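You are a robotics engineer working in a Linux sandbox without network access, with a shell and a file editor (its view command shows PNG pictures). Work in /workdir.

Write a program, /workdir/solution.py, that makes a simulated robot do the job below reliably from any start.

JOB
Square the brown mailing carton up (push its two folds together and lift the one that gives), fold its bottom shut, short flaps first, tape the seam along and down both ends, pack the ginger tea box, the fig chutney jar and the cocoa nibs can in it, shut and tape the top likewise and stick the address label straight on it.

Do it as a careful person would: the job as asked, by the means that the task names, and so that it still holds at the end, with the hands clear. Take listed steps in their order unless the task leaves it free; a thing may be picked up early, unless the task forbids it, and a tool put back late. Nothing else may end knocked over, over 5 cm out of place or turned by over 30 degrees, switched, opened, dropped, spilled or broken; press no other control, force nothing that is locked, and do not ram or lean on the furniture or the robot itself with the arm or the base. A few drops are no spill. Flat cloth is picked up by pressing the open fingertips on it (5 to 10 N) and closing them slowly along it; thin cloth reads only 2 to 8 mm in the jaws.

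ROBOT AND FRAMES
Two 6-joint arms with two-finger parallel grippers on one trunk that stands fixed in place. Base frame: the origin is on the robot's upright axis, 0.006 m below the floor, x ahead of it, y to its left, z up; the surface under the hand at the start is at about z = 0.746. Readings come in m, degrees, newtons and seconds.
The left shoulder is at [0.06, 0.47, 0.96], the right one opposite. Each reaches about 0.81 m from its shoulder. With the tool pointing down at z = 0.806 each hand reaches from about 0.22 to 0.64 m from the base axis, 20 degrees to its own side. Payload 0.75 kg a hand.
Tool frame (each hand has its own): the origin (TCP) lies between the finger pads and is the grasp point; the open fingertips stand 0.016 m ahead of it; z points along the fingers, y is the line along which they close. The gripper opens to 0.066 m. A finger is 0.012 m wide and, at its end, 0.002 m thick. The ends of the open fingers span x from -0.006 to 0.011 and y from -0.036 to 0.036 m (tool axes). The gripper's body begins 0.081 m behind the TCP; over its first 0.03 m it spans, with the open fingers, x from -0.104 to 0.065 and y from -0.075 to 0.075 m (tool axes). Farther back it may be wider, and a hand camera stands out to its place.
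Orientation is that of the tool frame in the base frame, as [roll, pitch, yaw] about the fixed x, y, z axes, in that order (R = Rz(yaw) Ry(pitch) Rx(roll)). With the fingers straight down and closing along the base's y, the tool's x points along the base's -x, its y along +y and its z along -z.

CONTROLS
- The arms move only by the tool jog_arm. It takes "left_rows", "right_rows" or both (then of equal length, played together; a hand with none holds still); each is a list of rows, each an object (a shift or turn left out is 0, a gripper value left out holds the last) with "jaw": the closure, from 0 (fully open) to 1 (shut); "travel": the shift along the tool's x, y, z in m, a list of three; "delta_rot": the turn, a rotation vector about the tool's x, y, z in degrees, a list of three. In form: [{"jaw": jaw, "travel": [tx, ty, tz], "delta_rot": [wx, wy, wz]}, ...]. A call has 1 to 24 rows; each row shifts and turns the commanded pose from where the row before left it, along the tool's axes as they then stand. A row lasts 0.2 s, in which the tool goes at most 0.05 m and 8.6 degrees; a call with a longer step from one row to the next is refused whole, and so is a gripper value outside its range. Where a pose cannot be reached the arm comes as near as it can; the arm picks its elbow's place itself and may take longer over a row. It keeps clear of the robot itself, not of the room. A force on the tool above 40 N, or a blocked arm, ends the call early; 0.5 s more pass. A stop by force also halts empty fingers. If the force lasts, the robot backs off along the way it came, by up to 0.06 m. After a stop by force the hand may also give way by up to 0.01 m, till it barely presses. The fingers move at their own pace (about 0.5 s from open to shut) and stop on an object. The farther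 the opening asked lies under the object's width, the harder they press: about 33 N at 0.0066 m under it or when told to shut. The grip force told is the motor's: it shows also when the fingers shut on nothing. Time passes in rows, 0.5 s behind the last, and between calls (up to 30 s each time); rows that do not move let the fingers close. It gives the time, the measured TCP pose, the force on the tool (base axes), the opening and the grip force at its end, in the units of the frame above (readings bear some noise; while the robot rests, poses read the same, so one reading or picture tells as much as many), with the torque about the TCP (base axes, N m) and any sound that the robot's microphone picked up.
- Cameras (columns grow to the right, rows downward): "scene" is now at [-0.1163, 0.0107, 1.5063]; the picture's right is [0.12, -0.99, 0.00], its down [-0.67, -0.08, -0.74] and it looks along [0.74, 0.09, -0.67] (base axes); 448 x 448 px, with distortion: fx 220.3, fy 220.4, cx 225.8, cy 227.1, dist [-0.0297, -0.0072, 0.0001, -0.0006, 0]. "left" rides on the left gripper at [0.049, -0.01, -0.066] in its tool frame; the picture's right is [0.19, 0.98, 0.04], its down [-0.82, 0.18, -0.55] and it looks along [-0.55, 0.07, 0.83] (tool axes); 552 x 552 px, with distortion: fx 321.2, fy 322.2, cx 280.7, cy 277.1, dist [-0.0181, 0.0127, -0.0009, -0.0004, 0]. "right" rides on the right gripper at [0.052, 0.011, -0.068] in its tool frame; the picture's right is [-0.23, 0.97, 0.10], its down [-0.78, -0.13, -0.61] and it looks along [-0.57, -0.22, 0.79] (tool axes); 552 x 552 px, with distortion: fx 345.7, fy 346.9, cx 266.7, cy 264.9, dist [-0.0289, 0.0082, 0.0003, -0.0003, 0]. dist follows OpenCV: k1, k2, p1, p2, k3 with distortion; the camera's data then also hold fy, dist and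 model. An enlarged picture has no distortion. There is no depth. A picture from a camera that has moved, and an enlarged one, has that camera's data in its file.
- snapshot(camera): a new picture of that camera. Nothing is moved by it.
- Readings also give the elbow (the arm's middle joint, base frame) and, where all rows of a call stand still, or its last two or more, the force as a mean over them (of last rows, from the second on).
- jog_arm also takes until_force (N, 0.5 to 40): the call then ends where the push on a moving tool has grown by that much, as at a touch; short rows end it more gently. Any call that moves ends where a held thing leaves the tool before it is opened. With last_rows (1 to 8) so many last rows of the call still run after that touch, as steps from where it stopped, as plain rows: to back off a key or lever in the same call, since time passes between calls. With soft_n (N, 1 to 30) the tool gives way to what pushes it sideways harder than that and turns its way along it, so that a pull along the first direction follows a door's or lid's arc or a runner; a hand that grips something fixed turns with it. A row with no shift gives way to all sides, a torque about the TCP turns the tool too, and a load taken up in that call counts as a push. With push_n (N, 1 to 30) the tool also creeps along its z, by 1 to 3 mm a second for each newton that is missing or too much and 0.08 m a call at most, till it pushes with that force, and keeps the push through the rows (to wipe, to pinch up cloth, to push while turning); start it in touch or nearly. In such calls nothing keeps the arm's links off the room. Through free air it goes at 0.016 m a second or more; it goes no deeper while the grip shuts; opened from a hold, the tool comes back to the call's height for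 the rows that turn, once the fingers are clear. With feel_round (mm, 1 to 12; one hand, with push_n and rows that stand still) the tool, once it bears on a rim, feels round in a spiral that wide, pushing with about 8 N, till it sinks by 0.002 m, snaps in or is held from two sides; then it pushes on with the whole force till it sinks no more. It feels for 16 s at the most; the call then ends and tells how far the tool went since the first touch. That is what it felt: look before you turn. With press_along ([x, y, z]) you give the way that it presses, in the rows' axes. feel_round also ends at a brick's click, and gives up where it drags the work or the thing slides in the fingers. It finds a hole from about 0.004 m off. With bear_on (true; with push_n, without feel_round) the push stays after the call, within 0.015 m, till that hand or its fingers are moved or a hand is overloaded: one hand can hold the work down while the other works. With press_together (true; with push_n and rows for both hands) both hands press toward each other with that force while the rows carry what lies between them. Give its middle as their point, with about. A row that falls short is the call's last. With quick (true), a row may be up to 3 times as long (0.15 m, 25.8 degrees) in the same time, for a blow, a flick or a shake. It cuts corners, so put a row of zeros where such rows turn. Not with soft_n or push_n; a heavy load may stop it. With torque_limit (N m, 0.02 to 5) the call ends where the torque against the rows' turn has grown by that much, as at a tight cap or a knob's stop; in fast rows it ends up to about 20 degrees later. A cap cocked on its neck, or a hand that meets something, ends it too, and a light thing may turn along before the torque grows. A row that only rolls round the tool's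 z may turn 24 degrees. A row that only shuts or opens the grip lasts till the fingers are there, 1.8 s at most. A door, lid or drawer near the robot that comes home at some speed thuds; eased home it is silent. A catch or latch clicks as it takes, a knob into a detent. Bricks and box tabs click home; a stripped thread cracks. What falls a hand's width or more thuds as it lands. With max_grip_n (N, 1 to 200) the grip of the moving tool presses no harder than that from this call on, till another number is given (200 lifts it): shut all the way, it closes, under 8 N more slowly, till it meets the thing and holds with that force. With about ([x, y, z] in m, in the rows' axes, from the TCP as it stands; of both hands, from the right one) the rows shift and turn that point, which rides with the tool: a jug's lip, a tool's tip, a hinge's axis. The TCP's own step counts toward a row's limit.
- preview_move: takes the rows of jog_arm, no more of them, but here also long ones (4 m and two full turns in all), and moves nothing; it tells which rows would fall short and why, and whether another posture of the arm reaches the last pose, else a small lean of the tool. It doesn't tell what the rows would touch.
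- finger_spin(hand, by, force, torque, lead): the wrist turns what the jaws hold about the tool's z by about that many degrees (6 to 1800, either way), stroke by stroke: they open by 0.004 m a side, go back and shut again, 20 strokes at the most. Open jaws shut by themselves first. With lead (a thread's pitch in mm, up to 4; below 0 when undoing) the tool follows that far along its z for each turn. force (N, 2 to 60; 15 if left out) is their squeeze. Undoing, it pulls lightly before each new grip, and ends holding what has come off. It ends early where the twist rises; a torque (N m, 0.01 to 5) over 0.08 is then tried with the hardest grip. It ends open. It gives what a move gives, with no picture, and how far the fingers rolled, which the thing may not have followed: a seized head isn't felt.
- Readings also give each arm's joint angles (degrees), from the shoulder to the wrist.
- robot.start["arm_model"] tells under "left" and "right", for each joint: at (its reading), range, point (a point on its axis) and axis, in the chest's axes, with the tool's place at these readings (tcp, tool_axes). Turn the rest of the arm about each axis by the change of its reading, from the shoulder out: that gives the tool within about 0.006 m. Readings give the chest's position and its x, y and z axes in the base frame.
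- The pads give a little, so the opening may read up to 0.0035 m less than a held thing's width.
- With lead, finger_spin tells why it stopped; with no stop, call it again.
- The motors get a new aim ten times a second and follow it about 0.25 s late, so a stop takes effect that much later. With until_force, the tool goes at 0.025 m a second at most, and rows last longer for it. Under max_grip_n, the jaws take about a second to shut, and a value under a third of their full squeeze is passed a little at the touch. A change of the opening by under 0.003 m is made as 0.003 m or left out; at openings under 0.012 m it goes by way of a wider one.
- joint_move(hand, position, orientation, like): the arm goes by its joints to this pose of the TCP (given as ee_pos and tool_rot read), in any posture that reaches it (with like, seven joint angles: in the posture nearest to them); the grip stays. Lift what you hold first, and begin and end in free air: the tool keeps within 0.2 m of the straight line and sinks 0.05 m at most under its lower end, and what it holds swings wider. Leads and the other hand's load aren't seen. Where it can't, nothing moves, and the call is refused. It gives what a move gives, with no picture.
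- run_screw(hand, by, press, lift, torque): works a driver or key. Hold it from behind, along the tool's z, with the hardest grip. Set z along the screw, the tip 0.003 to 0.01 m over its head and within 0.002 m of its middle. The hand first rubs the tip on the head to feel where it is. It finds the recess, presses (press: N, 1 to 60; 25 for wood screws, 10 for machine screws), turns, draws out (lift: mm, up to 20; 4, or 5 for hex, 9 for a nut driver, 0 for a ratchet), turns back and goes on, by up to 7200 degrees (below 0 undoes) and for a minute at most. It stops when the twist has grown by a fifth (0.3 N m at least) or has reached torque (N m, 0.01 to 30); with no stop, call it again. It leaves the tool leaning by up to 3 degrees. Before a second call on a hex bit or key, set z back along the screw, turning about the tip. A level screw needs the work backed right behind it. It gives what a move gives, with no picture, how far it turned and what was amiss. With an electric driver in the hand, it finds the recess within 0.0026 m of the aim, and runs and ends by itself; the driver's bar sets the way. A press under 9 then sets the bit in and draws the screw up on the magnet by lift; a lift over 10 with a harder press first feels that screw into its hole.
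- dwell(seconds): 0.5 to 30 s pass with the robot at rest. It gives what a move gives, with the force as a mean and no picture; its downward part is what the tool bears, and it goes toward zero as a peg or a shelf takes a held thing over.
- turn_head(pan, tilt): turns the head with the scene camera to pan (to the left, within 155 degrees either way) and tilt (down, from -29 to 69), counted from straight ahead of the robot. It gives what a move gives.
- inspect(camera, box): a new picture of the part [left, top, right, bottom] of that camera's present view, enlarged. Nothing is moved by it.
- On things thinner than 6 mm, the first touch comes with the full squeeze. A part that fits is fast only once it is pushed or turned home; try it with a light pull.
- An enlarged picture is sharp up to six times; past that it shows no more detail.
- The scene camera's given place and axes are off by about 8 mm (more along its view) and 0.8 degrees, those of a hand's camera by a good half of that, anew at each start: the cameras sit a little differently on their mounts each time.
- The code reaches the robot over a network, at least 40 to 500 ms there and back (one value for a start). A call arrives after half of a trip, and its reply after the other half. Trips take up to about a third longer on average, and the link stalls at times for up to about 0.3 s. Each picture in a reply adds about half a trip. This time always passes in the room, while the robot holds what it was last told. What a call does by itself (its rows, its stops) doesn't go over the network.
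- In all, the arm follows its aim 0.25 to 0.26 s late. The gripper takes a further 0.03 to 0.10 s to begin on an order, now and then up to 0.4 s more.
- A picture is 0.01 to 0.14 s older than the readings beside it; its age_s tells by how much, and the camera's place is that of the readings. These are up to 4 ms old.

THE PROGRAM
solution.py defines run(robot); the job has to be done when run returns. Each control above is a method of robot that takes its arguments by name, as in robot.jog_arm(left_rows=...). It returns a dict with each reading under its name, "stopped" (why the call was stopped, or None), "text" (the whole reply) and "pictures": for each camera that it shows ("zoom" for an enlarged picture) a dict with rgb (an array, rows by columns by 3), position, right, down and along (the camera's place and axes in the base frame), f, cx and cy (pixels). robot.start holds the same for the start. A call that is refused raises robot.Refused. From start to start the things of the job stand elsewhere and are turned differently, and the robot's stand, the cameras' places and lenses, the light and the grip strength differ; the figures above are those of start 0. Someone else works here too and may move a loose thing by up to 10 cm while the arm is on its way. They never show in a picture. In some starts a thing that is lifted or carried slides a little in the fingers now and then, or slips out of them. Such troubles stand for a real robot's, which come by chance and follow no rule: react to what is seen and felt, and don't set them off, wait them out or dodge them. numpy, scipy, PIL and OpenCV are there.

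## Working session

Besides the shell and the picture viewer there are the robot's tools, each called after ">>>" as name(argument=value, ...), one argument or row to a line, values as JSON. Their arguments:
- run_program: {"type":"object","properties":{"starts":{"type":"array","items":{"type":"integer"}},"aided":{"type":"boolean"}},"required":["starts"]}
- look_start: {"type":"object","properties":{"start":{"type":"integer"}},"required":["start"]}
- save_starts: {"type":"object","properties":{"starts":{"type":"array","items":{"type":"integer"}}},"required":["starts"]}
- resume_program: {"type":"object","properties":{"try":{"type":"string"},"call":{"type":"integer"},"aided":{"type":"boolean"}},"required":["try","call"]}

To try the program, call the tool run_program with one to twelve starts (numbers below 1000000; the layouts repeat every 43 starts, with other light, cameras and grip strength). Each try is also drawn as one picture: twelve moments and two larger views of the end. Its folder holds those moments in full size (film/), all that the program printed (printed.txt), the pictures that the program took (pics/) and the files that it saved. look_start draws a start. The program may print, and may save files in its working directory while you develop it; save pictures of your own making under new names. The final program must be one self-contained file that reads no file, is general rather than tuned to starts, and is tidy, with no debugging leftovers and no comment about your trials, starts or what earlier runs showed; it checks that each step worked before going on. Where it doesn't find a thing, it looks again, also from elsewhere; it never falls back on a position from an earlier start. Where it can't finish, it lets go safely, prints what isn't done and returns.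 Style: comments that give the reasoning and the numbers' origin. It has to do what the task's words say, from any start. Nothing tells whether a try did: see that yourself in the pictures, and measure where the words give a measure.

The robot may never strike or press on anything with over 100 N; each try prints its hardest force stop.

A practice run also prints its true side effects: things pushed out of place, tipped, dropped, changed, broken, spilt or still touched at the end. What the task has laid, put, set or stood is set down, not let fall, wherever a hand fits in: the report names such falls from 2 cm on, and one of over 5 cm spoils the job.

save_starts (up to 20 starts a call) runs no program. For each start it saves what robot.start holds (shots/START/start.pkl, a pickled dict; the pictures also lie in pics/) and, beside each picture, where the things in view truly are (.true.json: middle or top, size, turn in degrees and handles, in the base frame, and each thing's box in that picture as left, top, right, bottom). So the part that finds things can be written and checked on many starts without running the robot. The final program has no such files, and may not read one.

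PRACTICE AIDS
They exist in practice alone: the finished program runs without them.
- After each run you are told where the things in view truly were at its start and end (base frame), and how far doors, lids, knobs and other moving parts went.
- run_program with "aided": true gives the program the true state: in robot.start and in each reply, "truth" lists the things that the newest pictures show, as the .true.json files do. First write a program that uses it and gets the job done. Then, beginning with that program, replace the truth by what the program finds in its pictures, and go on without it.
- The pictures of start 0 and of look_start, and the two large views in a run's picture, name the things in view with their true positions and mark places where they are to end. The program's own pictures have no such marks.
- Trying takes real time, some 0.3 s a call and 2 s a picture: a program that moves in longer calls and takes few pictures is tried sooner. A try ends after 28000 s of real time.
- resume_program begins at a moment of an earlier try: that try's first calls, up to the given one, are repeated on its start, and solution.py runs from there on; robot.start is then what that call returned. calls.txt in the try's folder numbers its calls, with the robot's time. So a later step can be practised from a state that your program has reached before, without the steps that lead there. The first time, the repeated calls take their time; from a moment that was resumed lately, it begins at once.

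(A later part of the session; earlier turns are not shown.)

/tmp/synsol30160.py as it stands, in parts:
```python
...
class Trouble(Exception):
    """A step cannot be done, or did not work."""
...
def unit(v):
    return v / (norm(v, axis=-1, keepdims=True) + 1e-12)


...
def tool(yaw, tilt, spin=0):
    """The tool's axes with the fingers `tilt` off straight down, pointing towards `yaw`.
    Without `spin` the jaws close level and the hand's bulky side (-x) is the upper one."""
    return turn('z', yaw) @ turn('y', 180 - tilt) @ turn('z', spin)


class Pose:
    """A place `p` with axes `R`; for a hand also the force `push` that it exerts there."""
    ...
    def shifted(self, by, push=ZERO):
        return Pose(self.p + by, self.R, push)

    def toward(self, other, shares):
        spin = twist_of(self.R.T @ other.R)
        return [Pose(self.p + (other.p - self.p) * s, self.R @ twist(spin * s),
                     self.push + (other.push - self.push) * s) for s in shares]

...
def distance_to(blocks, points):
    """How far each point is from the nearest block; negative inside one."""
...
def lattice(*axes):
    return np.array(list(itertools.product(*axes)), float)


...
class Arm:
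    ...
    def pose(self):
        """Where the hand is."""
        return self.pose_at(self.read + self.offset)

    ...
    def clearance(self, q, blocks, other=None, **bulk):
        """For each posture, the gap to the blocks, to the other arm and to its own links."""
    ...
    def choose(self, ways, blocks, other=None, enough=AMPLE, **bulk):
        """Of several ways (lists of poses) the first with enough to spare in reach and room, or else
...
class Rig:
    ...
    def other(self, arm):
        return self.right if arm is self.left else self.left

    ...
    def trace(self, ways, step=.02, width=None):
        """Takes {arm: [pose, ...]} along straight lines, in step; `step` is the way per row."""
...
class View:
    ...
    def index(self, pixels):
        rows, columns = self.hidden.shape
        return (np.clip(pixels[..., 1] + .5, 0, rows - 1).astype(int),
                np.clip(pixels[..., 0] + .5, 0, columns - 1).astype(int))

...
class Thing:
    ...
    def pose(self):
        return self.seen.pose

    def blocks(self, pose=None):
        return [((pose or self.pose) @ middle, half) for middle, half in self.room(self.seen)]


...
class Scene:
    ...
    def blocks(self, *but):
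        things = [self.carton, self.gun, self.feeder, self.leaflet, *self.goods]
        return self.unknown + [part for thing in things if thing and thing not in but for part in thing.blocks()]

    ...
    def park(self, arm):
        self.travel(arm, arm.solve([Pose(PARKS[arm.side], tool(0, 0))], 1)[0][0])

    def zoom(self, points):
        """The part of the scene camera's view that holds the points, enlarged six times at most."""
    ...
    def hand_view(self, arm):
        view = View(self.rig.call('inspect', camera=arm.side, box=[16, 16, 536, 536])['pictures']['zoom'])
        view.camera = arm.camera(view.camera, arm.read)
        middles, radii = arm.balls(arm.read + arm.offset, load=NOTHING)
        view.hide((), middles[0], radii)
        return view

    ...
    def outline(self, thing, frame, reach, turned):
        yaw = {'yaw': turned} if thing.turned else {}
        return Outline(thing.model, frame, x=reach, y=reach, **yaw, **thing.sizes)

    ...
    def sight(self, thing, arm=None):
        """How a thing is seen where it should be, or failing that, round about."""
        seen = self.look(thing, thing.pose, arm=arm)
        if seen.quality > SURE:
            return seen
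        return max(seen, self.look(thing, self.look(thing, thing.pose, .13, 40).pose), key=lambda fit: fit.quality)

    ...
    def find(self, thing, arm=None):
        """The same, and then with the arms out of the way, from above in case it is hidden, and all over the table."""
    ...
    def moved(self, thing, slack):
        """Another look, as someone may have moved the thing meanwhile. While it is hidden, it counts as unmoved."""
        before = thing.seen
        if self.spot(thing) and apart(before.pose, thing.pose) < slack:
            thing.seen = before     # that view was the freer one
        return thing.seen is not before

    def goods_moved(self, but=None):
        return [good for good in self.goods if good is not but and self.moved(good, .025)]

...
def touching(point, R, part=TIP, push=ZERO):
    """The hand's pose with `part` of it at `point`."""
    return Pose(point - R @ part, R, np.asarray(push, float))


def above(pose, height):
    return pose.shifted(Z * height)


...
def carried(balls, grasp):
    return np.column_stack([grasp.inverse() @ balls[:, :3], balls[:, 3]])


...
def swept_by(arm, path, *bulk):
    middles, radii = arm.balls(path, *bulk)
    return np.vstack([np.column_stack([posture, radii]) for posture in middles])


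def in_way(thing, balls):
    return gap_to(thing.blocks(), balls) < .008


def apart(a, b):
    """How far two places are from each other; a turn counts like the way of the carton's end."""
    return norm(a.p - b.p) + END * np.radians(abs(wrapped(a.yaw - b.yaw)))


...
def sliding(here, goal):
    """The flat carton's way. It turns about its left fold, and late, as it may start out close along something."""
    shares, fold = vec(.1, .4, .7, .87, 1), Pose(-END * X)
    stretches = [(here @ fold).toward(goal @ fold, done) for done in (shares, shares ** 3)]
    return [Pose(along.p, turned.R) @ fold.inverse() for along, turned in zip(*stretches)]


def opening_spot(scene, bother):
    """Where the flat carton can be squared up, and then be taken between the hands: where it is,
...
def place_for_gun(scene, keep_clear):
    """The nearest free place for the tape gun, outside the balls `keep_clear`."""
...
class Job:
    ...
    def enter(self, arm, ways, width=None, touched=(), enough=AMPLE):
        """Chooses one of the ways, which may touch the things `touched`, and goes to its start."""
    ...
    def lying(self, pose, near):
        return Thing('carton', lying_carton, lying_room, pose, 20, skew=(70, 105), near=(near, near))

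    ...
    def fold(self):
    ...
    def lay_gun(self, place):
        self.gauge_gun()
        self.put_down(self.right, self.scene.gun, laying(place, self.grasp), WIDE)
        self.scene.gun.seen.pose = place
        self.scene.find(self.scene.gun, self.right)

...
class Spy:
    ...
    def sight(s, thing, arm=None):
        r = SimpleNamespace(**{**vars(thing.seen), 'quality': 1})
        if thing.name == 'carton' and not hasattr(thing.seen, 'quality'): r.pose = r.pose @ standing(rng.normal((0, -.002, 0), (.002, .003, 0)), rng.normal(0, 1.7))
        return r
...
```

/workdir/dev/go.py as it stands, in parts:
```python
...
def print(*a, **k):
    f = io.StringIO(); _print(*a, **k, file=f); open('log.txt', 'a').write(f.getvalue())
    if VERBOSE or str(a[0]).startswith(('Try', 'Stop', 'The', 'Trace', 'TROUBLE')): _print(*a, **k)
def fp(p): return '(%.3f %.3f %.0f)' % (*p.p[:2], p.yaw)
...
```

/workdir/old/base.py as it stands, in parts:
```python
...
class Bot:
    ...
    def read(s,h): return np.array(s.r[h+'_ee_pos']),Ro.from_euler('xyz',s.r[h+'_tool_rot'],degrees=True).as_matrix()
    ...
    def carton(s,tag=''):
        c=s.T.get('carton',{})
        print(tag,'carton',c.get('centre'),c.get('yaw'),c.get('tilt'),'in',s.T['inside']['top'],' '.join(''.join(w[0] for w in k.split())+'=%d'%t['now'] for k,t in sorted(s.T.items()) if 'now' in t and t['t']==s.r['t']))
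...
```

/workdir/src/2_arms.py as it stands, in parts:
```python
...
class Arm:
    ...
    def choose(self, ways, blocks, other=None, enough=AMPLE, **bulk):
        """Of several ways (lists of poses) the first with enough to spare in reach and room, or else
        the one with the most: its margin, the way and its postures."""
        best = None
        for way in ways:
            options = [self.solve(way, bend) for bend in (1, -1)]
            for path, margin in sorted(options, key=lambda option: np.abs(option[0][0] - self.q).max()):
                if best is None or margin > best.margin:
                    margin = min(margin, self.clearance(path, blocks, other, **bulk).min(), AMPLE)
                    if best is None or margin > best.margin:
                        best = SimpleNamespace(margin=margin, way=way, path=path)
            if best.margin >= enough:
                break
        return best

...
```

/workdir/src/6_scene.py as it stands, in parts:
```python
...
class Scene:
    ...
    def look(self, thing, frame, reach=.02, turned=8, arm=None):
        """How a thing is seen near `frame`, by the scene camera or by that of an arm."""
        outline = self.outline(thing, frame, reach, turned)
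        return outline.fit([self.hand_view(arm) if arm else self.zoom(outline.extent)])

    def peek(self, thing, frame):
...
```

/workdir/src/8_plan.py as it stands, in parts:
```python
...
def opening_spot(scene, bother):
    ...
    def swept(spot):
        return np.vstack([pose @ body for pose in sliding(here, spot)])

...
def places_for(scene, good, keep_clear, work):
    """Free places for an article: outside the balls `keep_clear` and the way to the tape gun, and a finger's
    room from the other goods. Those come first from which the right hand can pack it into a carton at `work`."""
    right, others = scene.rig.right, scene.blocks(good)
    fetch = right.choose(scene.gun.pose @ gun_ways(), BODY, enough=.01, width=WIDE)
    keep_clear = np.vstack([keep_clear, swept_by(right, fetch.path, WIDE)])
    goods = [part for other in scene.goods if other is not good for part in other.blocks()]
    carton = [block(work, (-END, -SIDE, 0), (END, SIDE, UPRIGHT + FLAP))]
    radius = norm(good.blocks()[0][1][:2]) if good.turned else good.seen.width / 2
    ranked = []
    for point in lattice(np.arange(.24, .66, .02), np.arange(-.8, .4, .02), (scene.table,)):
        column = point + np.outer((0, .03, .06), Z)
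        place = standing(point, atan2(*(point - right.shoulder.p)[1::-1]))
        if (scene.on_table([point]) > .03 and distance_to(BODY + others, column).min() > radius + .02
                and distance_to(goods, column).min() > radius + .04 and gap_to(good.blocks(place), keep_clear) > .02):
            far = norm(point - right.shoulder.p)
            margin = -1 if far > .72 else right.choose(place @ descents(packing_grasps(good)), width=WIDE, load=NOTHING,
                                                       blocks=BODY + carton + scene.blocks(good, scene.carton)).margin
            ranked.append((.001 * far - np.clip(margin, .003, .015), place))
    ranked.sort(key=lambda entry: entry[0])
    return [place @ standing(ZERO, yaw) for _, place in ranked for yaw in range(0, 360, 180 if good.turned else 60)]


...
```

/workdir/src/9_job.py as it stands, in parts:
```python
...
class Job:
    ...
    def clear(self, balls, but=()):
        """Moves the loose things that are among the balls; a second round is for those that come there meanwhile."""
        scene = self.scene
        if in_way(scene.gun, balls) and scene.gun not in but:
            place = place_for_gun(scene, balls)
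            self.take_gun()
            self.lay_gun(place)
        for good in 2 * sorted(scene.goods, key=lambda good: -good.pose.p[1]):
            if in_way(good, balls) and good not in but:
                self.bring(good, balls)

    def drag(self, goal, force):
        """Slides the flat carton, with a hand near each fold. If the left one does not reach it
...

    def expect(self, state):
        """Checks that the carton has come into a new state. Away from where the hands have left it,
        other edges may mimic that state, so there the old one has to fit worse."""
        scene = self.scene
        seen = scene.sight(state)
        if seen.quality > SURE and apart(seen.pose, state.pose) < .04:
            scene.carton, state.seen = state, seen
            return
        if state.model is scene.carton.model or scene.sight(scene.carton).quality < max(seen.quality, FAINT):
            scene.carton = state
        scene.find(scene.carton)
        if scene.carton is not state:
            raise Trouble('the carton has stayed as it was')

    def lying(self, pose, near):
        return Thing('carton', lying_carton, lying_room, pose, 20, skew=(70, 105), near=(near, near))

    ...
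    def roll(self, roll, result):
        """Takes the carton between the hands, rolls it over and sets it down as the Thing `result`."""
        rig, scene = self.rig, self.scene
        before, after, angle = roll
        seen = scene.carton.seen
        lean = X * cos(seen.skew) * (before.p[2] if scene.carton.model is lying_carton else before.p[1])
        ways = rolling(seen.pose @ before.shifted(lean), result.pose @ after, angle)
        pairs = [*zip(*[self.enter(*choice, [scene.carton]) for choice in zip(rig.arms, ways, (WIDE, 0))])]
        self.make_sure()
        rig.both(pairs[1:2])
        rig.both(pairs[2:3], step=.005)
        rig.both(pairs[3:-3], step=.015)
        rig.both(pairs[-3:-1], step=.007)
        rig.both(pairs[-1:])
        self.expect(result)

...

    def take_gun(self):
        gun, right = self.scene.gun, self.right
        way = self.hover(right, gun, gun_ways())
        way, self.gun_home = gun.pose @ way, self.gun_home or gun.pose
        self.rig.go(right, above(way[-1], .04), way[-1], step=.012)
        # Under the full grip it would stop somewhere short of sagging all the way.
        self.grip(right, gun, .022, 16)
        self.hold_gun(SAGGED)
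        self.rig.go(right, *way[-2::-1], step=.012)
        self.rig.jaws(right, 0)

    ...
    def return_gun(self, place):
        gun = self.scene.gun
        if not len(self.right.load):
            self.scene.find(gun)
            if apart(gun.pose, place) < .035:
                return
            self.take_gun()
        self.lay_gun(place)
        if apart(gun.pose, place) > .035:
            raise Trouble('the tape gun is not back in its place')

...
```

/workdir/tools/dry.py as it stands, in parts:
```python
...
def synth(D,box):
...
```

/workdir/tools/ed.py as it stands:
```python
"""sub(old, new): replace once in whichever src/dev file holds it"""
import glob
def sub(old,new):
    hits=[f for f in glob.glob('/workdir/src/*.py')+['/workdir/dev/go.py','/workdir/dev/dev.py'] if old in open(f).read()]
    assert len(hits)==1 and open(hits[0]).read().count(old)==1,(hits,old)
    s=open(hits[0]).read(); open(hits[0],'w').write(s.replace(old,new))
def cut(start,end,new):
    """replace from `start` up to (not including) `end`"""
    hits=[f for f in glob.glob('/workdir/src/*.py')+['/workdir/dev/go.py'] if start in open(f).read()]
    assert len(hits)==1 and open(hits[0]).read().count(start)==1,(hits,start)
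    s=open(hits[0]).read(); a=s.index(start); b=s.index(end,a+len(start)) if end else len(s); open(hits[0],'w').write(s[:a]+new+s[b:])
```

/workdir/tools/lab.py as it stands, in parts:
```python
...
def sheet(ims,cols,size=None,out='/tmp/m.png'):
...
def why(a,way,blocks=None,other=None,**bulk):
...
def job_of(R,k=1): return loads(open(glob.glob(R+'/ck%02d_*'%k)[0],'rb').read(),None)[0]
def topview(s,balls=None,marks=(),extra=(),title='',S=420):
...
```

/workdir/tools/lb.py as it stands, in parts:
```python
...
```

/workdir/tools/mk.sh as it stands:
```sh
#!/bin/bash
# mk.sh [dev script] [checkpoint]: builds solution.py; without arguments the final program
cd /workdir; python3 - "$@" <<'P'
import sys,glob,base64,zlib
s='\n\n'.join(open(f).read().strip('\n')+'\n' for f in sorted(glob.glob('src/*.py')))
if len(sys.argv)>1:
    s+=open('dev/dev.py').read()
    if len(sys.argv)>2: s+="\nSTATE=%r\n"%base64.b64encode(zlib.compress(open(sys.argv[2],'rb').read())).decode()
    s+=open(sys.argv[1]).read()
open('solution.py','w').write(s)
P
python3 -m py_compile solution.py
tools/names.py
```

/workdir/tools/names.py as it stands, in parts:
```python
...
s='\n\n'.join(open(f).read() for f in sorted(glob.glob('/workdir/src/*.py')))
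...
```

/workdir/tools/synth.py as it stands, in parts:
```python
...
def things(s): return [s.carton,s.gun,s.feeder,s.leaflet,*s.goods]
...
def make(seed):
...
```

```bash
cd /workdir && cp -r src old/src_127 && cat > /tmp/e.py <<'E'
exec(open('/workdir/tools/ed.py').read())
sub('''                    margin = min(margin, self.clearance(path, blocks, other, **bulk).min(), AMPLE)
                    if best is None or margin > best.margin:
                        best = SimpleNamespace(margin=margin, way=way, path=path)
''','''                    margin = min(margin, self.clearance(path, blocks, other, **bulk).min(), AMPLE)
                if margin > best.margin:    # the robot itself keeps off its base by where it takes the hand to be
                    margin = min(margin, self.clearance(path - self.offset, BASE, width=0, load=NOTHING).min() + .008)
                if margin > best.margin:
                    best = SimpleNamespace(margin=margin, way=way, path=path)
''')
sub('''                if best is None or margin > best.margin:
                    margin = min(margin, self.clearance(path, blocks''','''                if margin > best.margin:
                    margin = min(margin, self.clearance(path, blocks''')
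sub('''        best = None
        for way in ways:''','''        best = SimpleNamespace(margin=-np.inf)
        for way in ways:''')
cut('''    def expect(self, state):''','''    def lying(self''','''    def has_become(self, state):
        """Whether the carton has come into a new state. Away from where the hands have left it,
        other edges may mimic that state, so there the old one has to fit worse."""
        scene, old = self.scene, self.scene.carton
        seen = scene.sight(state)
        if seen.quality > SURE and apart(seen.pose, state.pose) < .04:
            scene.carton, state.seen = state, seen
            return True
        if state.model is old.model or scene.sight(old).quality < max(seen.quality, FAINT):
            scene.carton = state
        try:
            scene.find(scene.carton)
        except Trouble:
            scene.carton = old
            raise
        return scene.carton is state

    def expect(self, state):
        if not self.has_become(state):
            raise Trouble('the carton has stayed as it was')

''')
sub('''        before, after, angle = roll
''','''        before, after, angle = roll
        if self.attempt and angle and self.has_become(result):      # the trouble came only at the very end
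            return
''')
sub('''        if in_way(scene.gun, balls) and scene.gun not in but:
            place = place_for_gun(scene, balls)
            self.take_gun()
            self.lay_gun(place)
        for good in 2 * sorted(scene.goods, key=lambda good: -good.pose.p[1]):
            if in_way(good, balls) and good not in but:
''','''        if in_way(scene.gun, balls) and scene.gun not in but:
            place = place_for_gun(scene, balls)
            self.take_gun()
            self.lay_gun(place)
        for good in 2 * sorted(scene.goods, key=lambda good: -good.pose.p[1]):
            if in_way(good, balls) and good not in but:
                if self.holds_gun():
                    self.lay_gun(place_for_gun(scene, np.vstack([self.work.balls, (*good.pose.p, .07)])))
''')
sub('''    def take_gun(self):
        gun, right = self.scene.gun, self.right
''','''    def holds_gun(self):
        return self.right.weight and self.way_back[0] is self.scene.gun

    def take_gun(self):
        gun, right = self.scene.gun, self.right
''')
sub('''        if not len(self.right.load):
            self.scene.find(gun)''','''        if not self.holds_gun():
            self.scene.find(gun)''')
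sub('''    keep_clear = np.vstack([keep_clear, swept_by(right, fetch.path, WIDE)])
    goods = [part for other in scene.goods if other is not good for part in other.blocks()]
''','''    keep_clear = np.vstack([keep_clear, swept_by(right, fetch.path, WIDE, carried(GUN_BALLS, SAGGED))])
    loose = [part for other in (scene.gun, *scene.goods) if other is not good for part in other.blocks()]
''')
sub('distance_to(goods, column).min() > radius + .04','distance_to(loose, column).min() > radius + .04')
sub('''and the way to the tape gun, and a finger's
    room from the other goods.''','''and the tape gun's way, and a finger's
    room from the loose things.''')
E
python3 /tmp/e.py; grep -n "enter\|Try\|TROUBLE\|==\|spot\|flat_carton" runs/127_start171/log.txt | cut -c1-180 | head -60
cat > /tmp/a.py <<'E'
exec(open('/workdir/tools/lab.py').read())
ims=[]
for R in ['runs/127_start171','runs/127_start214']+['/tmp/syn/%d'%k for k in (161,187,192,263,275)]:
    for k in (1,2,5):
        try: j=job_of(R,k); break
        except Exception: j=None
    if j: ims.append(topview(j.scene,title=R[-8:]+' '+str(k)))
sheet(ims,2)
E
python3 /tmp/a.py
```

```text
1:== -1 calibrate the arms n=0 t=0
3:  12 look flat_carton q0.78 (0.338 -0.317 -115) moved [-1  0] 
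5:  13 look flat_carton q0.77 (0.339 -0.318 -115) moved [-1  2] 
7:  14 look flat_carton q0.35 (0.464 -0.036 -98) moved [-1 -2] 
9:== 0 find the things n=56 t=139
11:  62 look flat_carton q0.86 (0.329 -0.335 -115) moved [-1  0] 
18:== 1 square the carton up n=68 t=139
19:  69 look flat_carton q0.86 (0.329 -0.335 -115) moved [0 0] 
21:  spot (0.329 -0.260 -83) 0.002 ['gin', 'coc', 'fig'] 1s
22:  spot (0.329 -0.230 -90) 0.013 ['gin', 'coc', 'fig'] 2s
23:  spot (0.350 -0.222 -76) 0.009 ['gin', 'coc', 'fig'] 13s
28:  74 enter right 0.007 #4 [60. 52. 39.  4. 96. 30.] ['pick', 'hover']
35:  91 enter left 0.008 #2 [-53.  22. 103. 149. -44. -81.] ['pick', 'hover']
39:  96 enter left 0.006 #2 [-55.  22. 103. 150. -43. -83.] ['pick', 'hover']
45:  105 enter left 0.009 #74 [ -62.   46.   59. -160.  -89.   54.] ['carry', 'put_down']
47:  115 enter right 0.011 #0 [ 58.  32.  74.   5.  68. 146.] ['pick', 'hover']
57:  spot (0.329 -0.230 -90) 0.013 [] 1s
58:  145 look flat_carton q0.85 (0.330 -0.335 -115) moved [1 0] 
65:  152 look flat_carton q0.87 (0.330 -0.335 -115) moved [1 0] 
67:  spot (0.330 -0.230 -90) 0.013 [] 1s
68:  155 look flat_carton q0.86 (0.330 -0.335 -115) moved [0 0] 
73:  162 look flat_carton q0.60 (0.293 -0.261 -123) moved [-7  0] 
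75:  163 look flat_carton q0.85 (0.295 -0.257 -125) moved [-6  4] 
77:  164 look flat_carton q0.86 (0.294 -0.257 -125) moved [0 0] 
79:  spot (0.324 -0.227 -90) 0.013 [] 0s
80:  167 look flat_carton q0.84 (0.294 -0.257 -125) moved [0 0] 
87:  176 look flat_carton q0.39 (0.247 -0.208 -132) moved [-15   0] 
89:  177 look flat_carton q0.84 (0.253 -0.198 -141) moved [-8 10] 
91:  178 look flat_carton q0.84 (0.253 -0.198 -141) moved [ 0 -1] 
93:  spot (0.323 -0.213 -90) 0.013 [] 0s
94:  181 look flat_carton q0.80 (0.253 -0.198 -141) moved [0 1] 
101:  191 look flat_carton q0.82 (0.239 -0.169 -146) moved [1 4] 
103:  spot (0.329 -0.214 -90) 0.013 [] 0s
104:  195 look flat_carton q0.78 (0.238 -0.169 -146) moved [0 0] 
111:  203 look flat_carton q0.82 (0.238 -0.169 -146) moved [0 0] 
113:  spot (0.328 -0.214 -90) 0.013 [] 0s
114:  207 look flat_carton q0.78 (0.238 -0.169 -146) moved [0 0] 
119:  215 look flat_carton q0.83 (0.239 -0.166 -146) moved [ 3 -1] 
121:  spot (0.329 -0.226 -90) 0.013 [] 0s
122:  219 look flat_carton q0.78 (0.239 -0.166 -146) moved [0 0] 
127:  227 look flat_carton q0.82 (0.238 -0.177 -146) moved [0 1] 
129:  spot (0.328 -0.222 -90) 0.013 [] 0s
130:  231 look flat_carton q0.79 (0.238 -0.177 -146) moved [0 0] 
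137:  241 look flat_carton q0.83 (0.237 -0.174 -146) moved [1 0] 
139:  spot (0.327 -0.219 -90) 0.013 [] 0s
140:  245 look flat_carton q0.78 (0.237 -0.175 -146) moved [0 0] 
147:  255 look flat_carton q0.82 (0.238 -0.171 -146) moved [2 0] 
149:TROUBLE n=255 square_up make_room: the carton does not come to where it can be opened
150:Trying again, as the carton does not come to where it can be opened.
156:  267 look flat_carton q0.82 (0.238 -0.171 -146) moved [0 0] 
162:  spot (0.328 -0.216 -90) 0.013 [] 0s
163:  275 look flat_carton q0.79 (0.238 -0.171 -146) moved [0 0] 
170:  283 look flat_carton q0.83 (0.238 -0.171 -146) moved [0 0] 
172:  spot (0.328 -0.216 -90) 0.013 [] 0s
173:  287 look flat_carton q0.78 (0.238 -0.171 -146) moved [0 0] 
178:  295 look flat_carton q0.82 (0.239 -0.167 -146) moved [2 1] 
180:  spot (0.329 -0.212 -90) 0.013 [] 0s
181:  299 look flat_carton q0.77 (0.239 -0.167 -146) moved [0 0] 
186:  307 look flat_carton q0.83 (0.239 -0.164 -146) moved [ 1 -1] 
188:  spot (0.329 -0.224 -90) 0.013 [] 0s
```

View /tmp/m.png

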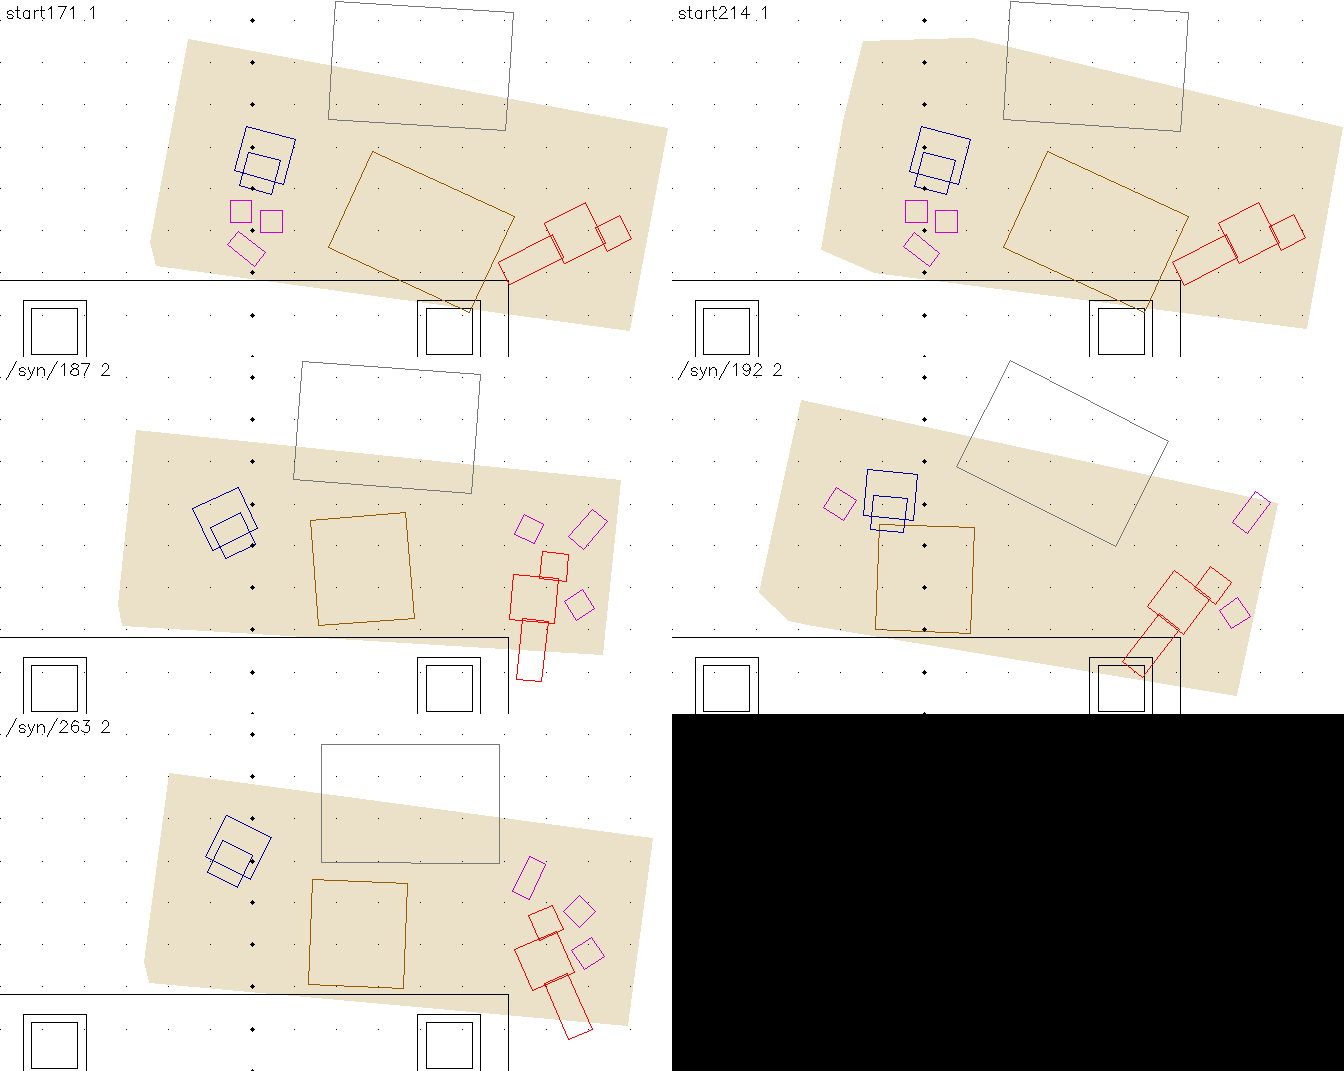

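```bash
cd /workdir && tools/lb.py 127_start171 143 215 r | cut -c1-150; echo; sed -n 53,81p runs/127_start214/log.txt | grep -v "true\|tea\|jar\|can" | cut -c1-150;  tools/lb.py 127_start214 136 168 | cut -c1-150
```

```text
144 r [ 30  13 117   2  51  50] [ 360 -282  830] off [ 0 -1  2] P [0 0 0] F [1 1 5]
151 r [-44 -18 104   1  94 -48] [ 247 -650 1064] off [0 0 1] P [0 0 0] F [ 1  1 -8]
154 r [ 30  13 117   2  51  50] [ 361 -282  830] off [1 0 1] P [0 0 0] F [3 1 5]
159 r [ 30  26 120   2  36  50] [ 361 -282  740] off [-3 -2  1] P [ 0  0 -6] F [ 0 -1 17]
160 r [ 42  16 112   2  53  62] [ 331 -208  830] off [ 0 -2 -1] P [0 0 0] F [ 0 -1 -8]
161 r [-44 -17 104   1  94 -48] [ 247 -650 1064] off [ 1 -2  0] P [0 0 0] F [ 1  0 -7]
166 r [ 42  16 112   2  52  72] [ 334 -211  830] off [ 1 -1  1] P [0 0 0] F [2 1 5]
173 r [ 42  28 115   2  38  72] [ 334 -211  740] off [-2 -2  2] P [ 0  0 -6] F [-1 -1 20]
174 r [ 50  18 109   2  54  80] [ 301 -161  830] off [ 0 -2 -1] P [0 0 0] F [-1  1 -8]
175 r [-44 -17 104   1  94 -48] [ 247 -650 1064] off [ 1 -2  1] P [0 0 0] F [ 2  0 -7]
180 r [ 50  18 109   2  54  96] [ 304 -165  830] off [ 0 -1  0] P [0 0 0] F [1 1 5]
187 r [ 50  29 112   3  40  95] [ 304 -165  740] off [-3 -3  1] P [ 0  0 -6] F [-2 -2 20]
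188 r [ 54  20 106   2  55  99] [ 288 -139  830] off [ 0 -2 -1] P [0 0 0] F [-1 -1 -8]
190 r [-44 -17 104   1  94 -49] [ 247 -650 1064] off [ 2 -3  1] P [0 0 0] F [ 2  0 -8]
194 r [ 53  19 107   2  54 104] [ 292 -140  830] off [ 1 -1  0] P [0 0 0] F [2 2 5]
202 r [-44 -17 104   1  94 -48] [ 247 -650 1064] off [ 1 -2  1] P [0 0 0] F [ 2 -1 -7]
206 r [ 53  19 106   2  54 104] [ 292 -140  830] off [ 0 -1  1] P [0 0 0] F [2 2 6]
211 r [ 53  30 109   2  41 105] [ 292 -140  740] off [-2 -3  2] P [ 0  0 -6] F [ 2  0 22]
212 r [ 54  20 106   2  55 105] [ 290 -137  830] off [ 0 -3 -1] P [0 0 0] F [ 0 -1 -8]
214 r [-44 -17 104   1  94 -48] [ 247 -650 1064] off [ 1 -2  1] P [0 0 0] F [ 2  0 -8]

  spot (0.349 -0.221 -83) 0.013 [] 1s
  139 look flat_carton q0.86 (0.329 -0.341 -115) moved [0 0] 
  146 look flat_carton q0.88 (0.309 -0.267 -112) moved [ 3 -3] 
  spot (0.319 -0.237 -90) 0.012 [] 0s
  149 look flat_carton q0.87 (0.310 -0.267 -112) moved [1 0] 
  156 look flat_carton q0.85 (0.281 -0.229 -112) moved [3 0] 
  spot (0.321 -0.229 -90) 0.013 [] 0s
  156 enter left 0.008 #1 [-64.  55.  50. -22.  46.  39.] ['drag', 'enter_carton']
  158 enter right 0.010 #8 [ 18. -10. 146.   0.  44.  40.] ['drag', 'enter_carton']
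  160 look flat_carton q0.81 (0.281 -0.229 -112) moved [0 0] 
  168 look flat_carton q0.85 (0.322 -0.228 -91) moved [1 1] 
  spot (0.322 -0.228 -91) 0.011 [] 0s
137 l [ -2 -23 113   6  89   4] [ 297  470 1044] off [ 0  1 -2] P [0 0 0] F [10  0  3]
138 r [ 30  12 118   2  50  50] [ 360 -289  830] off [ 0 -2  1] P [0 0 0] F [2 0 5]
143 r [ 30  25 120   2  35  50] [ 360 -289  740] off [-3 -3  1] P [ 0  0 -6] F [-4 -4 16]
144 r [ 42  17 111   2  53  62] [ 337 -212  830] off [-2 -2  0] P [0 0 0] F [-1 -1 -8]
145 r [-43 -18 105   1  94 -48] [ 247 -650 1064] off [-1 -2 -1] P [0 0 0] F [ 0  0 -7]
147 l [ -2 -23 113   6  89   4] [ 297  470 1044] off [ 0  1 -2] P [0 0 0] F [10 -2  4]
148 r [ 42  16 112   2  53  59] [ 338 -213  830] off [-2 -3  1] P [0 0 0] F [2 2 6]
153 r [ 42  28 114   3  38  59] [ 338 -213  740] off [-3 -3  1] P [ 0  0 -6] F [-2 -2 13]
154 r [ 49  17 110   2  53  67] [ 306 -175  830] off [-2 -3 -1] P [0 0 0] F [-1 -1 -8]
155 r [-43 -18 105   1  94 -48] [ 247 -650 1064] off [ 0 -2  0] P [0 0 0] F [ 2  0 -8]
158 l [-66  54  51 -16  45  44] [ 311 -159  833] off [-1  2 -1] P [0 0 0] F [-9 20  2]
159 r [ 17 -10 146   2  44  34] [ 259 -404  833] off [-1 -2  0] P [0 0 0] F [ 3 -1  6]
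166 l [-66  64  50 -20  38  50] [ 311 -159  743] off [-2  1  0] P [ 0  0 -6] F [-4 10 15]
166 r [ 18  11 150   3  20  34] [ 259 -404  743] off [-3 -2  1] P [ 0  0 -6] F [ 4 -1 14]
167 l [-69  52  57   4  37   9] [ 322 -153  833] off [ 0  0 -2] P [0 0 0] F [-1  3 -7]
167 r [ 12   7 125   2  49   8] [ 367 -399  833] off [-2 -3 -2] P [0 0 0] F [-1  0 -9]
```

```bash
cd /workdir && grep -n -A8 "^def sliding\|^def dragging" old/src_124/8_plan.py; grep -n -A26 "def drag" old/src_124/9_job.py; sed -n 75,144p src/1_geometry.py; grep -n "^END\|^WIDTH\|^TUBE\|^FLAT\|^LENGTH\|^SIDE\|^WALL" -A1 src/4_things.py
```

```text
96:def dragging(xs, ys, angles=((90, 0), (180, 0), (0, 0), (0, 20))):
97-    """Ways to press on the flat carton, which is 0.008 m thick at its left fold and 0.012 m
98-    from its first crease on."""
99-    hands = [touching((x, y, ramp(x, (-.08, .04), (.008, .012))), tool(*hand), HEEL, -6 * Z)
100-             for y, x, hand in itertools.product(ys, xs, angles)]
101-    return [[above(pose, .09), pose] for pose in hands]
102-
103-
104:def sliding(here, goal):
105-    """The flat carton's way. It turns late, as it may start out close along something."""
106-    shares = vec(.1, .4, .7, .87, 1)
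107-    return [Pose(along.p, turned.R) for along, turned in zip(here.toward(goal, shares), here.toward(goal, shares ** 3))]
108-
109-
110-def opening_spot(scene, bother):
111-    """Where the flat carton can be squared up, and then be taken between the hands: where it is,
112-    unless it can slide straight to a spot that is better by more than `bother`."""
246:    def drag(self, goal, force):
247-        """Slides the flat carton, with a hand near each fold. If the left one does not reach it
248-        yet, the right one brings the left fold nearer, by 0.08 m at a time, as it cannot steer alone."""
249-        scene, here, end = self.scene, self.scene.carton.pose, goal
250-        ways = {self.left: dragging([.03 - END], [0], ((0, 20), (20, 35), (20, 48), (10, 58))),
251-                self.right: dragging((.17, .12), (0, .04, .1))}
252-        ways = {arm: [way + here.inverse() @ goal @ way for way in options] for arm, options in ways.items()}
253-        if self.left.choose(here @ ways[self.left], BODY + scene.blocks(scene.carton), width=0).margin < 0:
254-            ways = {self.right: dragging((.05 - END, 0, SIDE), [0])}
255-            move = goal @ (-END * X) - here @ (-END * X)
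256-            end = here.shifted(unit(move) * min(.08, norm(move)))
257-            scene.park(self.left)
258-        hands = {arm: here.inverse() @ self.enter_carton(arm, options, 0, .008)[1] for arm, options in ways.items()}
259-        if not scene.moved(scene.carton, .012) and not scene.goods_moved():
260-            self.rig.trace({arm: [here @ above(pose, .015), here @ pose] for arm, pose in hands.items()}, .012)
261-            pull = 3 * unit(end.p - here.p) - force * Z
262-            self.rig.trace({arm: [(spot @ pose).shifted(ZERO, pull) for spot in sliding(here, end)]
263-                            + [end @ pose, end @ above(pose, .09)] for arm, pose in hands.items()}, .012)
264-            scene.carton.seen.pose = end
265-        if self.left not in hands:
266-            scene.park(self.right)
267-        scene.find(scene.carton)
268-
269-    def shove_feeder(self, goal):
270-        """It is so heavy that the robot's force limit may end a push early."""
271-        scene, feeder = self.scene, self.scene.feeder
272-        for _ in range(4):
    return R


def twist(vector):
    return cv2.Rodrigues(np.radians(vector))[0]


def twist_of(R):
    return Rotation.from_matrix(R).as_rotvec(degrees=True)


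def tool(yaw, tilt, spin=0):
    """The tool's axes with the fingers `tilt` off straight down, pointing towards `yaw`.
    Without `spin` the jaws close level and the hand's bulky side (-x) is the upper one."""
    return turn('z', yaw) @ turn('y', 180 - tilt) @ turn('z', spin)


class Pose:
    """A place `p` with axes `R`; for a hand also the force `push` that it exerts there."""

    def __init__(self, p=ZERO, R=np.eye(3), push=ZERO):
        self.p, self.R, self.push = np.asarray(p, float), R, push

    def __matmul__(self, other):
        """Carries a pose, a list of them or points from this frame into its parent."""
        if isinstance(other, Pose):
            return Pose(self.p + self.R @ other.p, self.R @ other.R, self.R @ other.push)
        if isinstance(other, list):
            return [self @ item for item in other]
        return self.p + other @ self.R.T

    def inverse(self):
        return Pose(-self.R.T @ self.p, self.R.T)

    def shifted(self, by, push=ZERO):
        return Pose(self.p + by, self.R, push)

    def toward(self, other, shares):
        spin = twist_of(self.R.T @ other.R)
        return [Pose(self.p + (other.p - self.p) * s, self.R @ twist(spin * s),
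                     self.push + (other.push - self.push) * s) for s in shares]

    @property
    def yaw(self):
        return atan2(self.R[1, 0], self.R[0, 0])


def standing(p, yaw):
    return Pose(p, turn('z', yaw))


def block(frame, low, high):
    """An obstacle between two corners given in `frame`: (pose of its middle, half sizes)."""
    return frame @ Pose(np.add(low, high) / 2), np.subtract(high, low) / 2


def distance_to(blocks, points):
    """How far each point is from the nearest block; negative inside one."""
    least = np.full(points.shape[:-1], 1.0)
    for pose, half in blocks:
        out = np.abs((points - pose.p) @ pose.R) - half
        outside = np.sqrt((np.maximum(out, 0) ** 2).sum(-1))
        least = np.minimum(least, outside + np.minimum(out.max(-1), 0))
    return least


def lattice(*axes):
    return np.array(list(itertools.product(*axes)), float)


6:LENGTH, WIDTH, WALL, FLAP, CARD = .2208, .1503, .101, .075, .0035
7:END, SIDE, TUBE = LENGTH / 2, WIDTH / 2, WALL / 2 + FLAP
8:FLAT = 2        # the angle at which its short walls lie while it is flat
9-# Its rim, the height of the upper short flaps' creases, when it stands on its open top flaps
```

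```bash
cd /workdir && cat > /tmp/e.py <<'E'
exec(open('/workdir/tools/ed.py').read())
cut('def dragging(xs','def opening_spot','''def sliding(here, goal):
    """The flat carton's path. It turns late, as it may start out close along something."""
    shares = vec(0, .1, .4, .7, .87, 1)
    return [Pose(along.p, turned.R) for along, turned in zip(here.toward(goal, shares), here.toward(goal, shares ** 3))]


def dragging(path, points, hands=((0, 0), (90, 0), (-90, 0), (-90, 20))):
    """Ways to press on one of the points of the flat carton and take it along a path.
    It is 0.008 m thick at its left fold, and 0.012 m from its first crease on."""
    ways = [[touching(spot @ (x, y, ramp(x, (-.08, .04), (.008, .012))), tool(*hand), HEEL, -6 * Z) for spot in path]
            for x, y in points for hand in hands]
    return [[above(way[0], .09), *way, above(way[-1], .09)] for way in ways]


''')
sub('''for pose in sliding(here, spot)])''','''for pose in sliding(here, spot)[1:]])''')
cut('''        """Slides the flat carton, with a hand near each fold.''','''            scene.carton.seen.pose = end
''','''        """Slides the flat carton, with a hand near each fold. If the left one does not reach it
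        yet, the right one tows it nearer, by 0.08 m at a time, as it cannot steer alone."""
        scene, here, end = self.scene, self.scene.carton.pose, goal
        path, blocks = sliding(here, goal), BODY + scene.blocks(scene.carton)
        ways = {self.left: dragging(path, lattice([-.08], (0, -.04)), ((-90, 20), (-70, 35), (-70, 48), (-80, 58))),
                self.right: dragging(path, [(x, y) for y in (0, .04, .1) for x in (.17, .12)] + [(.06, .1)])}
        if self.left.choose(ways[self.left], blocks, width=0).margin < 0:
            end = here.shifted(unit(goal.p - here.p) * min(.08, norm(goal.p - here.p)))
            ways = {self.right: dragging(sliding(here, end), lattice((-.06, 0, SIDE), [0]))}
            scene.park(self.left)
        ways = {arm: self.enter(arm, options, 0, [scene.carton], .008) for arm, options in ways.items()}
        if not scene.moved(scene.carton, .012) and not scene.goods_moved():
            self.rig.trace({arm: [above(way[1], .015), way[1]] for arm, way in ways.items()}, .012)
            pull = 3 * unit(end.p - here.p) - force * Z
            self.rig.trace({arm: [pose.shifted(ZERO, pull) for pose in way[2:-1]] + way[-2:]
                            for arm, way in ways.items()}, .012)
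''')
sub('if self.left not in hands:','if self.left not in ways:')
E
python3 /tmp/e.py; tools/mk.sh dev/go.py; cat > /tmp/a.py <<'E'
import sys; sys.argv=['x']; __name__='x'
exec(open('/workdir/tools/synth.py').read())
for seed in [k for k in K]+list(range(100,160)):
    j,ks=make(seed); s=j.scene; here=s.carton.pose
    try: sp=opening_spot(s,.005)
    except Trouble: print(seed,'no spot'); continue
    if sp.pose is here: continue
    path,blocks=sliding(here,sp.pose),BODY+s.blocks(s.carton,*s.goods,s.gun)
    L=dragging(path, lattice([-.08], (0, -.04)), ((-90, 20), (-70, 35), (-70, 48), (-80, 58))); Rr=dragging(path, [(x, y) for y in (0, .04, .1) for x in (.17, .12)] + [(.06, .1)])
    l=j.left.choose(L,blocks,width=0,enough=.008); r=j.right.choose(Rr,blocks,width=0,enough=.008)
    g=1
    for a,b in zip(l.path,r.path):
        j.left.q=a; j.left.width=0; g=min(g,j.right.clearance(b,[],j.left,width=0)[0])
    if min(l.margin,r.margin,g)<.006: print(seed,fp(here),fp(sp.pose),'%.3f'%sp.margin,'L %.3f #%d R %.3f #%d gap %.3f'%(l.margin,L.index(l.way),r.margin,Rr.index(r.way),g), why(j.left,l.way,blocks,width=0) if l.margin<0 else '')
E
OMP_NUM_THREADS=1 python3 /tmp/a.py
```

```text
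1 (0.409 -0.271 -90) (0.389 -0.226 -76) 0.013 L 0.003 #7 R 0.020 #0 gap 0.138 
4 (0.481 -0.219 -104) (0.411 -0.129 -97) 0.013 L 0.004 #6 R 0.020 #0 gap 0.136 
5 (0.368 -0.338 -85) (0.348 -0.233 -83) 0.013 L -0.034 #6 R 0.020 #0 gap 0.144 bend+1 span 0.606@0 joint2 left -15@2 q5 5@6 leap 30 clear 0.014@6
6 (0.377 -0.268 -116) (0.347 -0.238 -83) 0.013 L 0.001 #6 R 0.020 #0 gap 0.144 
8 (0.431 -0.285 -87) (0.361 -0.210 -90) 0.013 L -0.013 #7 R 0.020 #0 gap 0.136 bend-1 span 0.589@1 joint2 left -4@1 q5 16@7 leap 28 clear 0.044@6
11 (0.438 -0.244 -73) (0.368 -0.229 -76) 0.013 L 0.001 #7 R 0.020 #0 gap 0.132 
12 (0.368 -0.315 -117) (0.338 -0.225 -90) 0.013 L -0.021 #7 R 0.020 #0 gap 0.149 bend-1 span 0.598@1 joint2 left -9@1 q5 14@7 leap 31 clear 0.021@6
13 (0.467 -0.226 -104) (0.357 -0.136 -83) 0.013 L 0.002 #6 R 0.020 #0 gap 0.137 
22 (0.487 -0.339 -107) (0.387 -0.204 -90) 0.013 L -0.076 #7 R 0.020 #0 gap 0.136 bend-1 span 0.606@1 joint2 left -16@2 q5 18@7 leap 45 clear 0.036@2
23 (0.454 -0.239 -129) (0.394 -0.224 -76) 0.013 L -0.016 #6 R 0.020 #0 gap 0.136 bend-1 span 0.600@1 joint2 left -6@1 q5 8@6 leap 15 clear -0.012@3
25 no spot
26 (0.419 -0.346 -65) (0.369 -0.226 -76) 0.013 L -0.053 #7 R 0.020 #0 gap 0.131 bend-1 span 0.606@0 joint2 left -18@2 q5 12@4 leap 54 clear 0.029@2
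42 (0.329 -0.341 -115) (0.329 -0.266 -83) -0.001 L -0.033 #7 R 0.011 #0 gap 0.148 bend-1 span 0.604@1 joint2 left -15@1 q5 9@7 leap 44 clear 0.002@6
101 (0.521 -0.189 -125) (0.471 -0.174 -76) 0.013 L -0.017 #6 R 0.020 #0 gap 0.122 bend-1 span 0.601@1 joint2 left -6@1 q5 13@6 leap 23 clear 0.036@2
102 no spot
112 (0.278 -0.320 -86) (0.328 -0.245 -90) 0.011 L -0.005 #3 R 0.020 #0 gap 0.147 bend+1 span 0.569@1 joint2 left 2@1 q5 8@1 leap 32 clear -0.005@1
122 (0.441 -0.274 -83) (0.401 -0.214 -76) 0.013 L -0.012 #7 R 0.020 #0 gap 0.135 bend-1 span 0.588@1 joint2 left -4@1 q5 17@7 leap 28 clear 0.054@1
126 (0.341 -0.387 -77) (0.361 -0.237 -76) 0.013 L -0.052 #7 R 0.020 #0 gap 0.140 bend-1 span 0.606@0 joint2 left -16@2 q5 11@4 leap 58 clear -0.006@1
127 (0.551 -0.082 -72) (0.471 -0.082 -97) 0.013 L 0.016 #1 R 0.002 #2 gap 0.078 
129 (0.535 -0.200 -94) (0.475 -0.155 -76) 0.013 L -0.012 #6 R 0.020 #0 gap 0.124 bend-1 span 0.594@1 joint2 left -4@1 q5 13@6 leap 30 clear 0.050@1
139 (0.479 -0.235 -120) (0.429 -0.190 -76) 0.013 L -0.022 #7 R 0.020 #0 gap 0.132 bend-1 span 0.599@1 joint2 left -9@1 q5 20@7 leap 24 clear 0.040@1
140 no spot
144 (0.392 -0.247 -130) (0.362 -0.217 -90) 0.013 L 0.005 #7 R 0.020 #0 gap 0.143 
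145 (0.407 -0.373 -109) (0.347 -0.238 -83) 0.013 L -0.065 #7 R 0.020 #0 gap 0.144 bend-1 span 0.606@1 joint2 left -16@2 q5 12@7 leap 50 clear 0.020@6
```

```bash
cd /workdir && cat > /tmp/e.py <<'E'
exec(open('/workdir/tools/ed.py').read())
sub('''            end = here.shifted(unit(goal.p - here.p) * min(.08, norm(goal.p - here.p)))
''','''            move = goal @ (-.06 * X) - here @ (-.06 * X)
            end = here.shifted(unit(move) * min(.08, norm(move)))
''')
E
python3 /tmp/e.py; grep -n "look jar\|look can" runs/127_start171/log.txt | cut -c1-160 | awk '{print}' | sed -n 1,60p | grep -v "moved \[ *-\?[0-9] *-\?[0-9]\]"
```

```text
50:  120 look can q0.18 (0.380 -0.621 -28) moved [-2 21] width=0.0491 height=0.0671 err [-1 22] -0 [0.05, 0.05, 0.071]
51:  121 look can q0.33 (0.488 -0.712 -28) moved [106 -70] width=0.0589 height=0.0775 err [107 -69] -0 [0.05, 0.05, 0.071]
52:  122 look can q0.29 (0.494 -0.722 -28) moved [  6 -10] width=0.06 height=0.0685 err [113 -79] -0 [0.05, 0.05, 0.071]
85:  171 look jar q0.52 (0.380 -0.643 -37) moved [-36  98] width=0.0506 height=0.066 err [-36  97] -0 [0.052, 0.052, 0.066]
99:  185 look jar q0.52 (0.381 -0.643 -37) moved [-36  98] width=0.0508 height=0.066 err [-35  97] -0 [0.052, 0.052, 0.066]
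108:  198 look jar q0.18 (0.440 -0.733 -37) moved [24  7] width=0.054 height=0.064 err [24  7] -0 [0.052, 0.052, 0.066]
109:  199 look jar q0.62 (0.380 -0.643 -37) moved [-36  98] width=0.0509 height=0.066 err [-36  97] -0 [0.052, 0.052, 0.066]
154:  265 look jar q0.78 (0.415 -0.739 -37) moved [ 34 -96] width=0.0524 height=0.0666 err [-1  1] -0 [0.052, 0.052, 0.066]
168:  279 look jar q0.63 (0.381 -0.643 -37) moved [-34  97] width=0.0511 height=0.0677 err [-35  97] -0 [0.052, 0.052, 0.066]
```

```bash
cd /workdir && cat > /tmp/e.py <<'E'
exec(open('/workdir/tools/ed.py').read())
sub('''        return outline.fit([self.hand_view(arm) if arm else self.zoom(outline.extent)])
''','''        seen = outline.fit([self.hand_view(arm) if arm else self.zoom(outline.extent)])
        if thing in self.goods and any(good is not thing and norm(good.pose.p - seen.pose.p) < .03 for good in self.goods):
            seen.quality = 0    # the jar and the can are much alike
        return seen
''')
E
python3 /tmp/e.py; tools/mk.sh dev/go.py; export OMP_NUM_THREADS=1; (tools/synth.py - 42 2 164 166 187 161 41 > /tmp/s1.txt 2>&1 &  tools/synth.py - 192 263 275 23 25 22 26 > /tmp/s2.txt 2>&1; wait); cat /tmp/s1.txt /tmp/s2.txt
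```

```text
42 42 1050s 2 n=247 pack bring carry: no hand can move the ginger tea box ok
2 2 845s 0  ok
164 18 -0.41 0.21 -10 429s 5 n=215 tape persist return_gun lay_gun put_down enter: the right hand has no room or no reach for its w Stopped in 4 tape the bottom the right hand has no room or no reach for its way
166 40 -0.39 0.28 -8 943s 0  ok
187 18 -0.34 0.24 -6 2726s 5 n=459 tape persist return_gun lay_gun put_down enter: the right hand has no room or no reach for its w Stopped in 11 tape the top the right hand has no room or no reach for its way
161 42 -0.38 0.18 -7 941s 5 n=195 square_up make_room clear bring draw_out: the ginger tea box does not come away from the robot Stopped in 1 square the carton up the ginger tea box does not come away from the robot
41 41 930s 0  ok
192 27 -0.37 0.14 -12 537s 5 n=152 tape take_gun hover enter: the right hand has no room or no reach for its way Stopped in 4 tape the bottom the right hand has no room or no reach for its way
263 27 -0.38 0.29 -8 1128s 5 n=406 label take_label persist <lambda> shove_feeder enter: the left hand has no room or no reach for  Stopped in 12 stick the label on the left hand has no room or no reach for its way
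275 7 -0.37 0.14 -14 40s 5 n=68 square_up make_room clear take_gun hover enter: the right hand has no room or no reach for its wa Stopped in 1 square the carton up the right hand has no room or no reach for its way
23 23 846s 0  ok
25 25 1047s 0  ok
22 22 878s 0  ok
26 26 874s 0  ok
```

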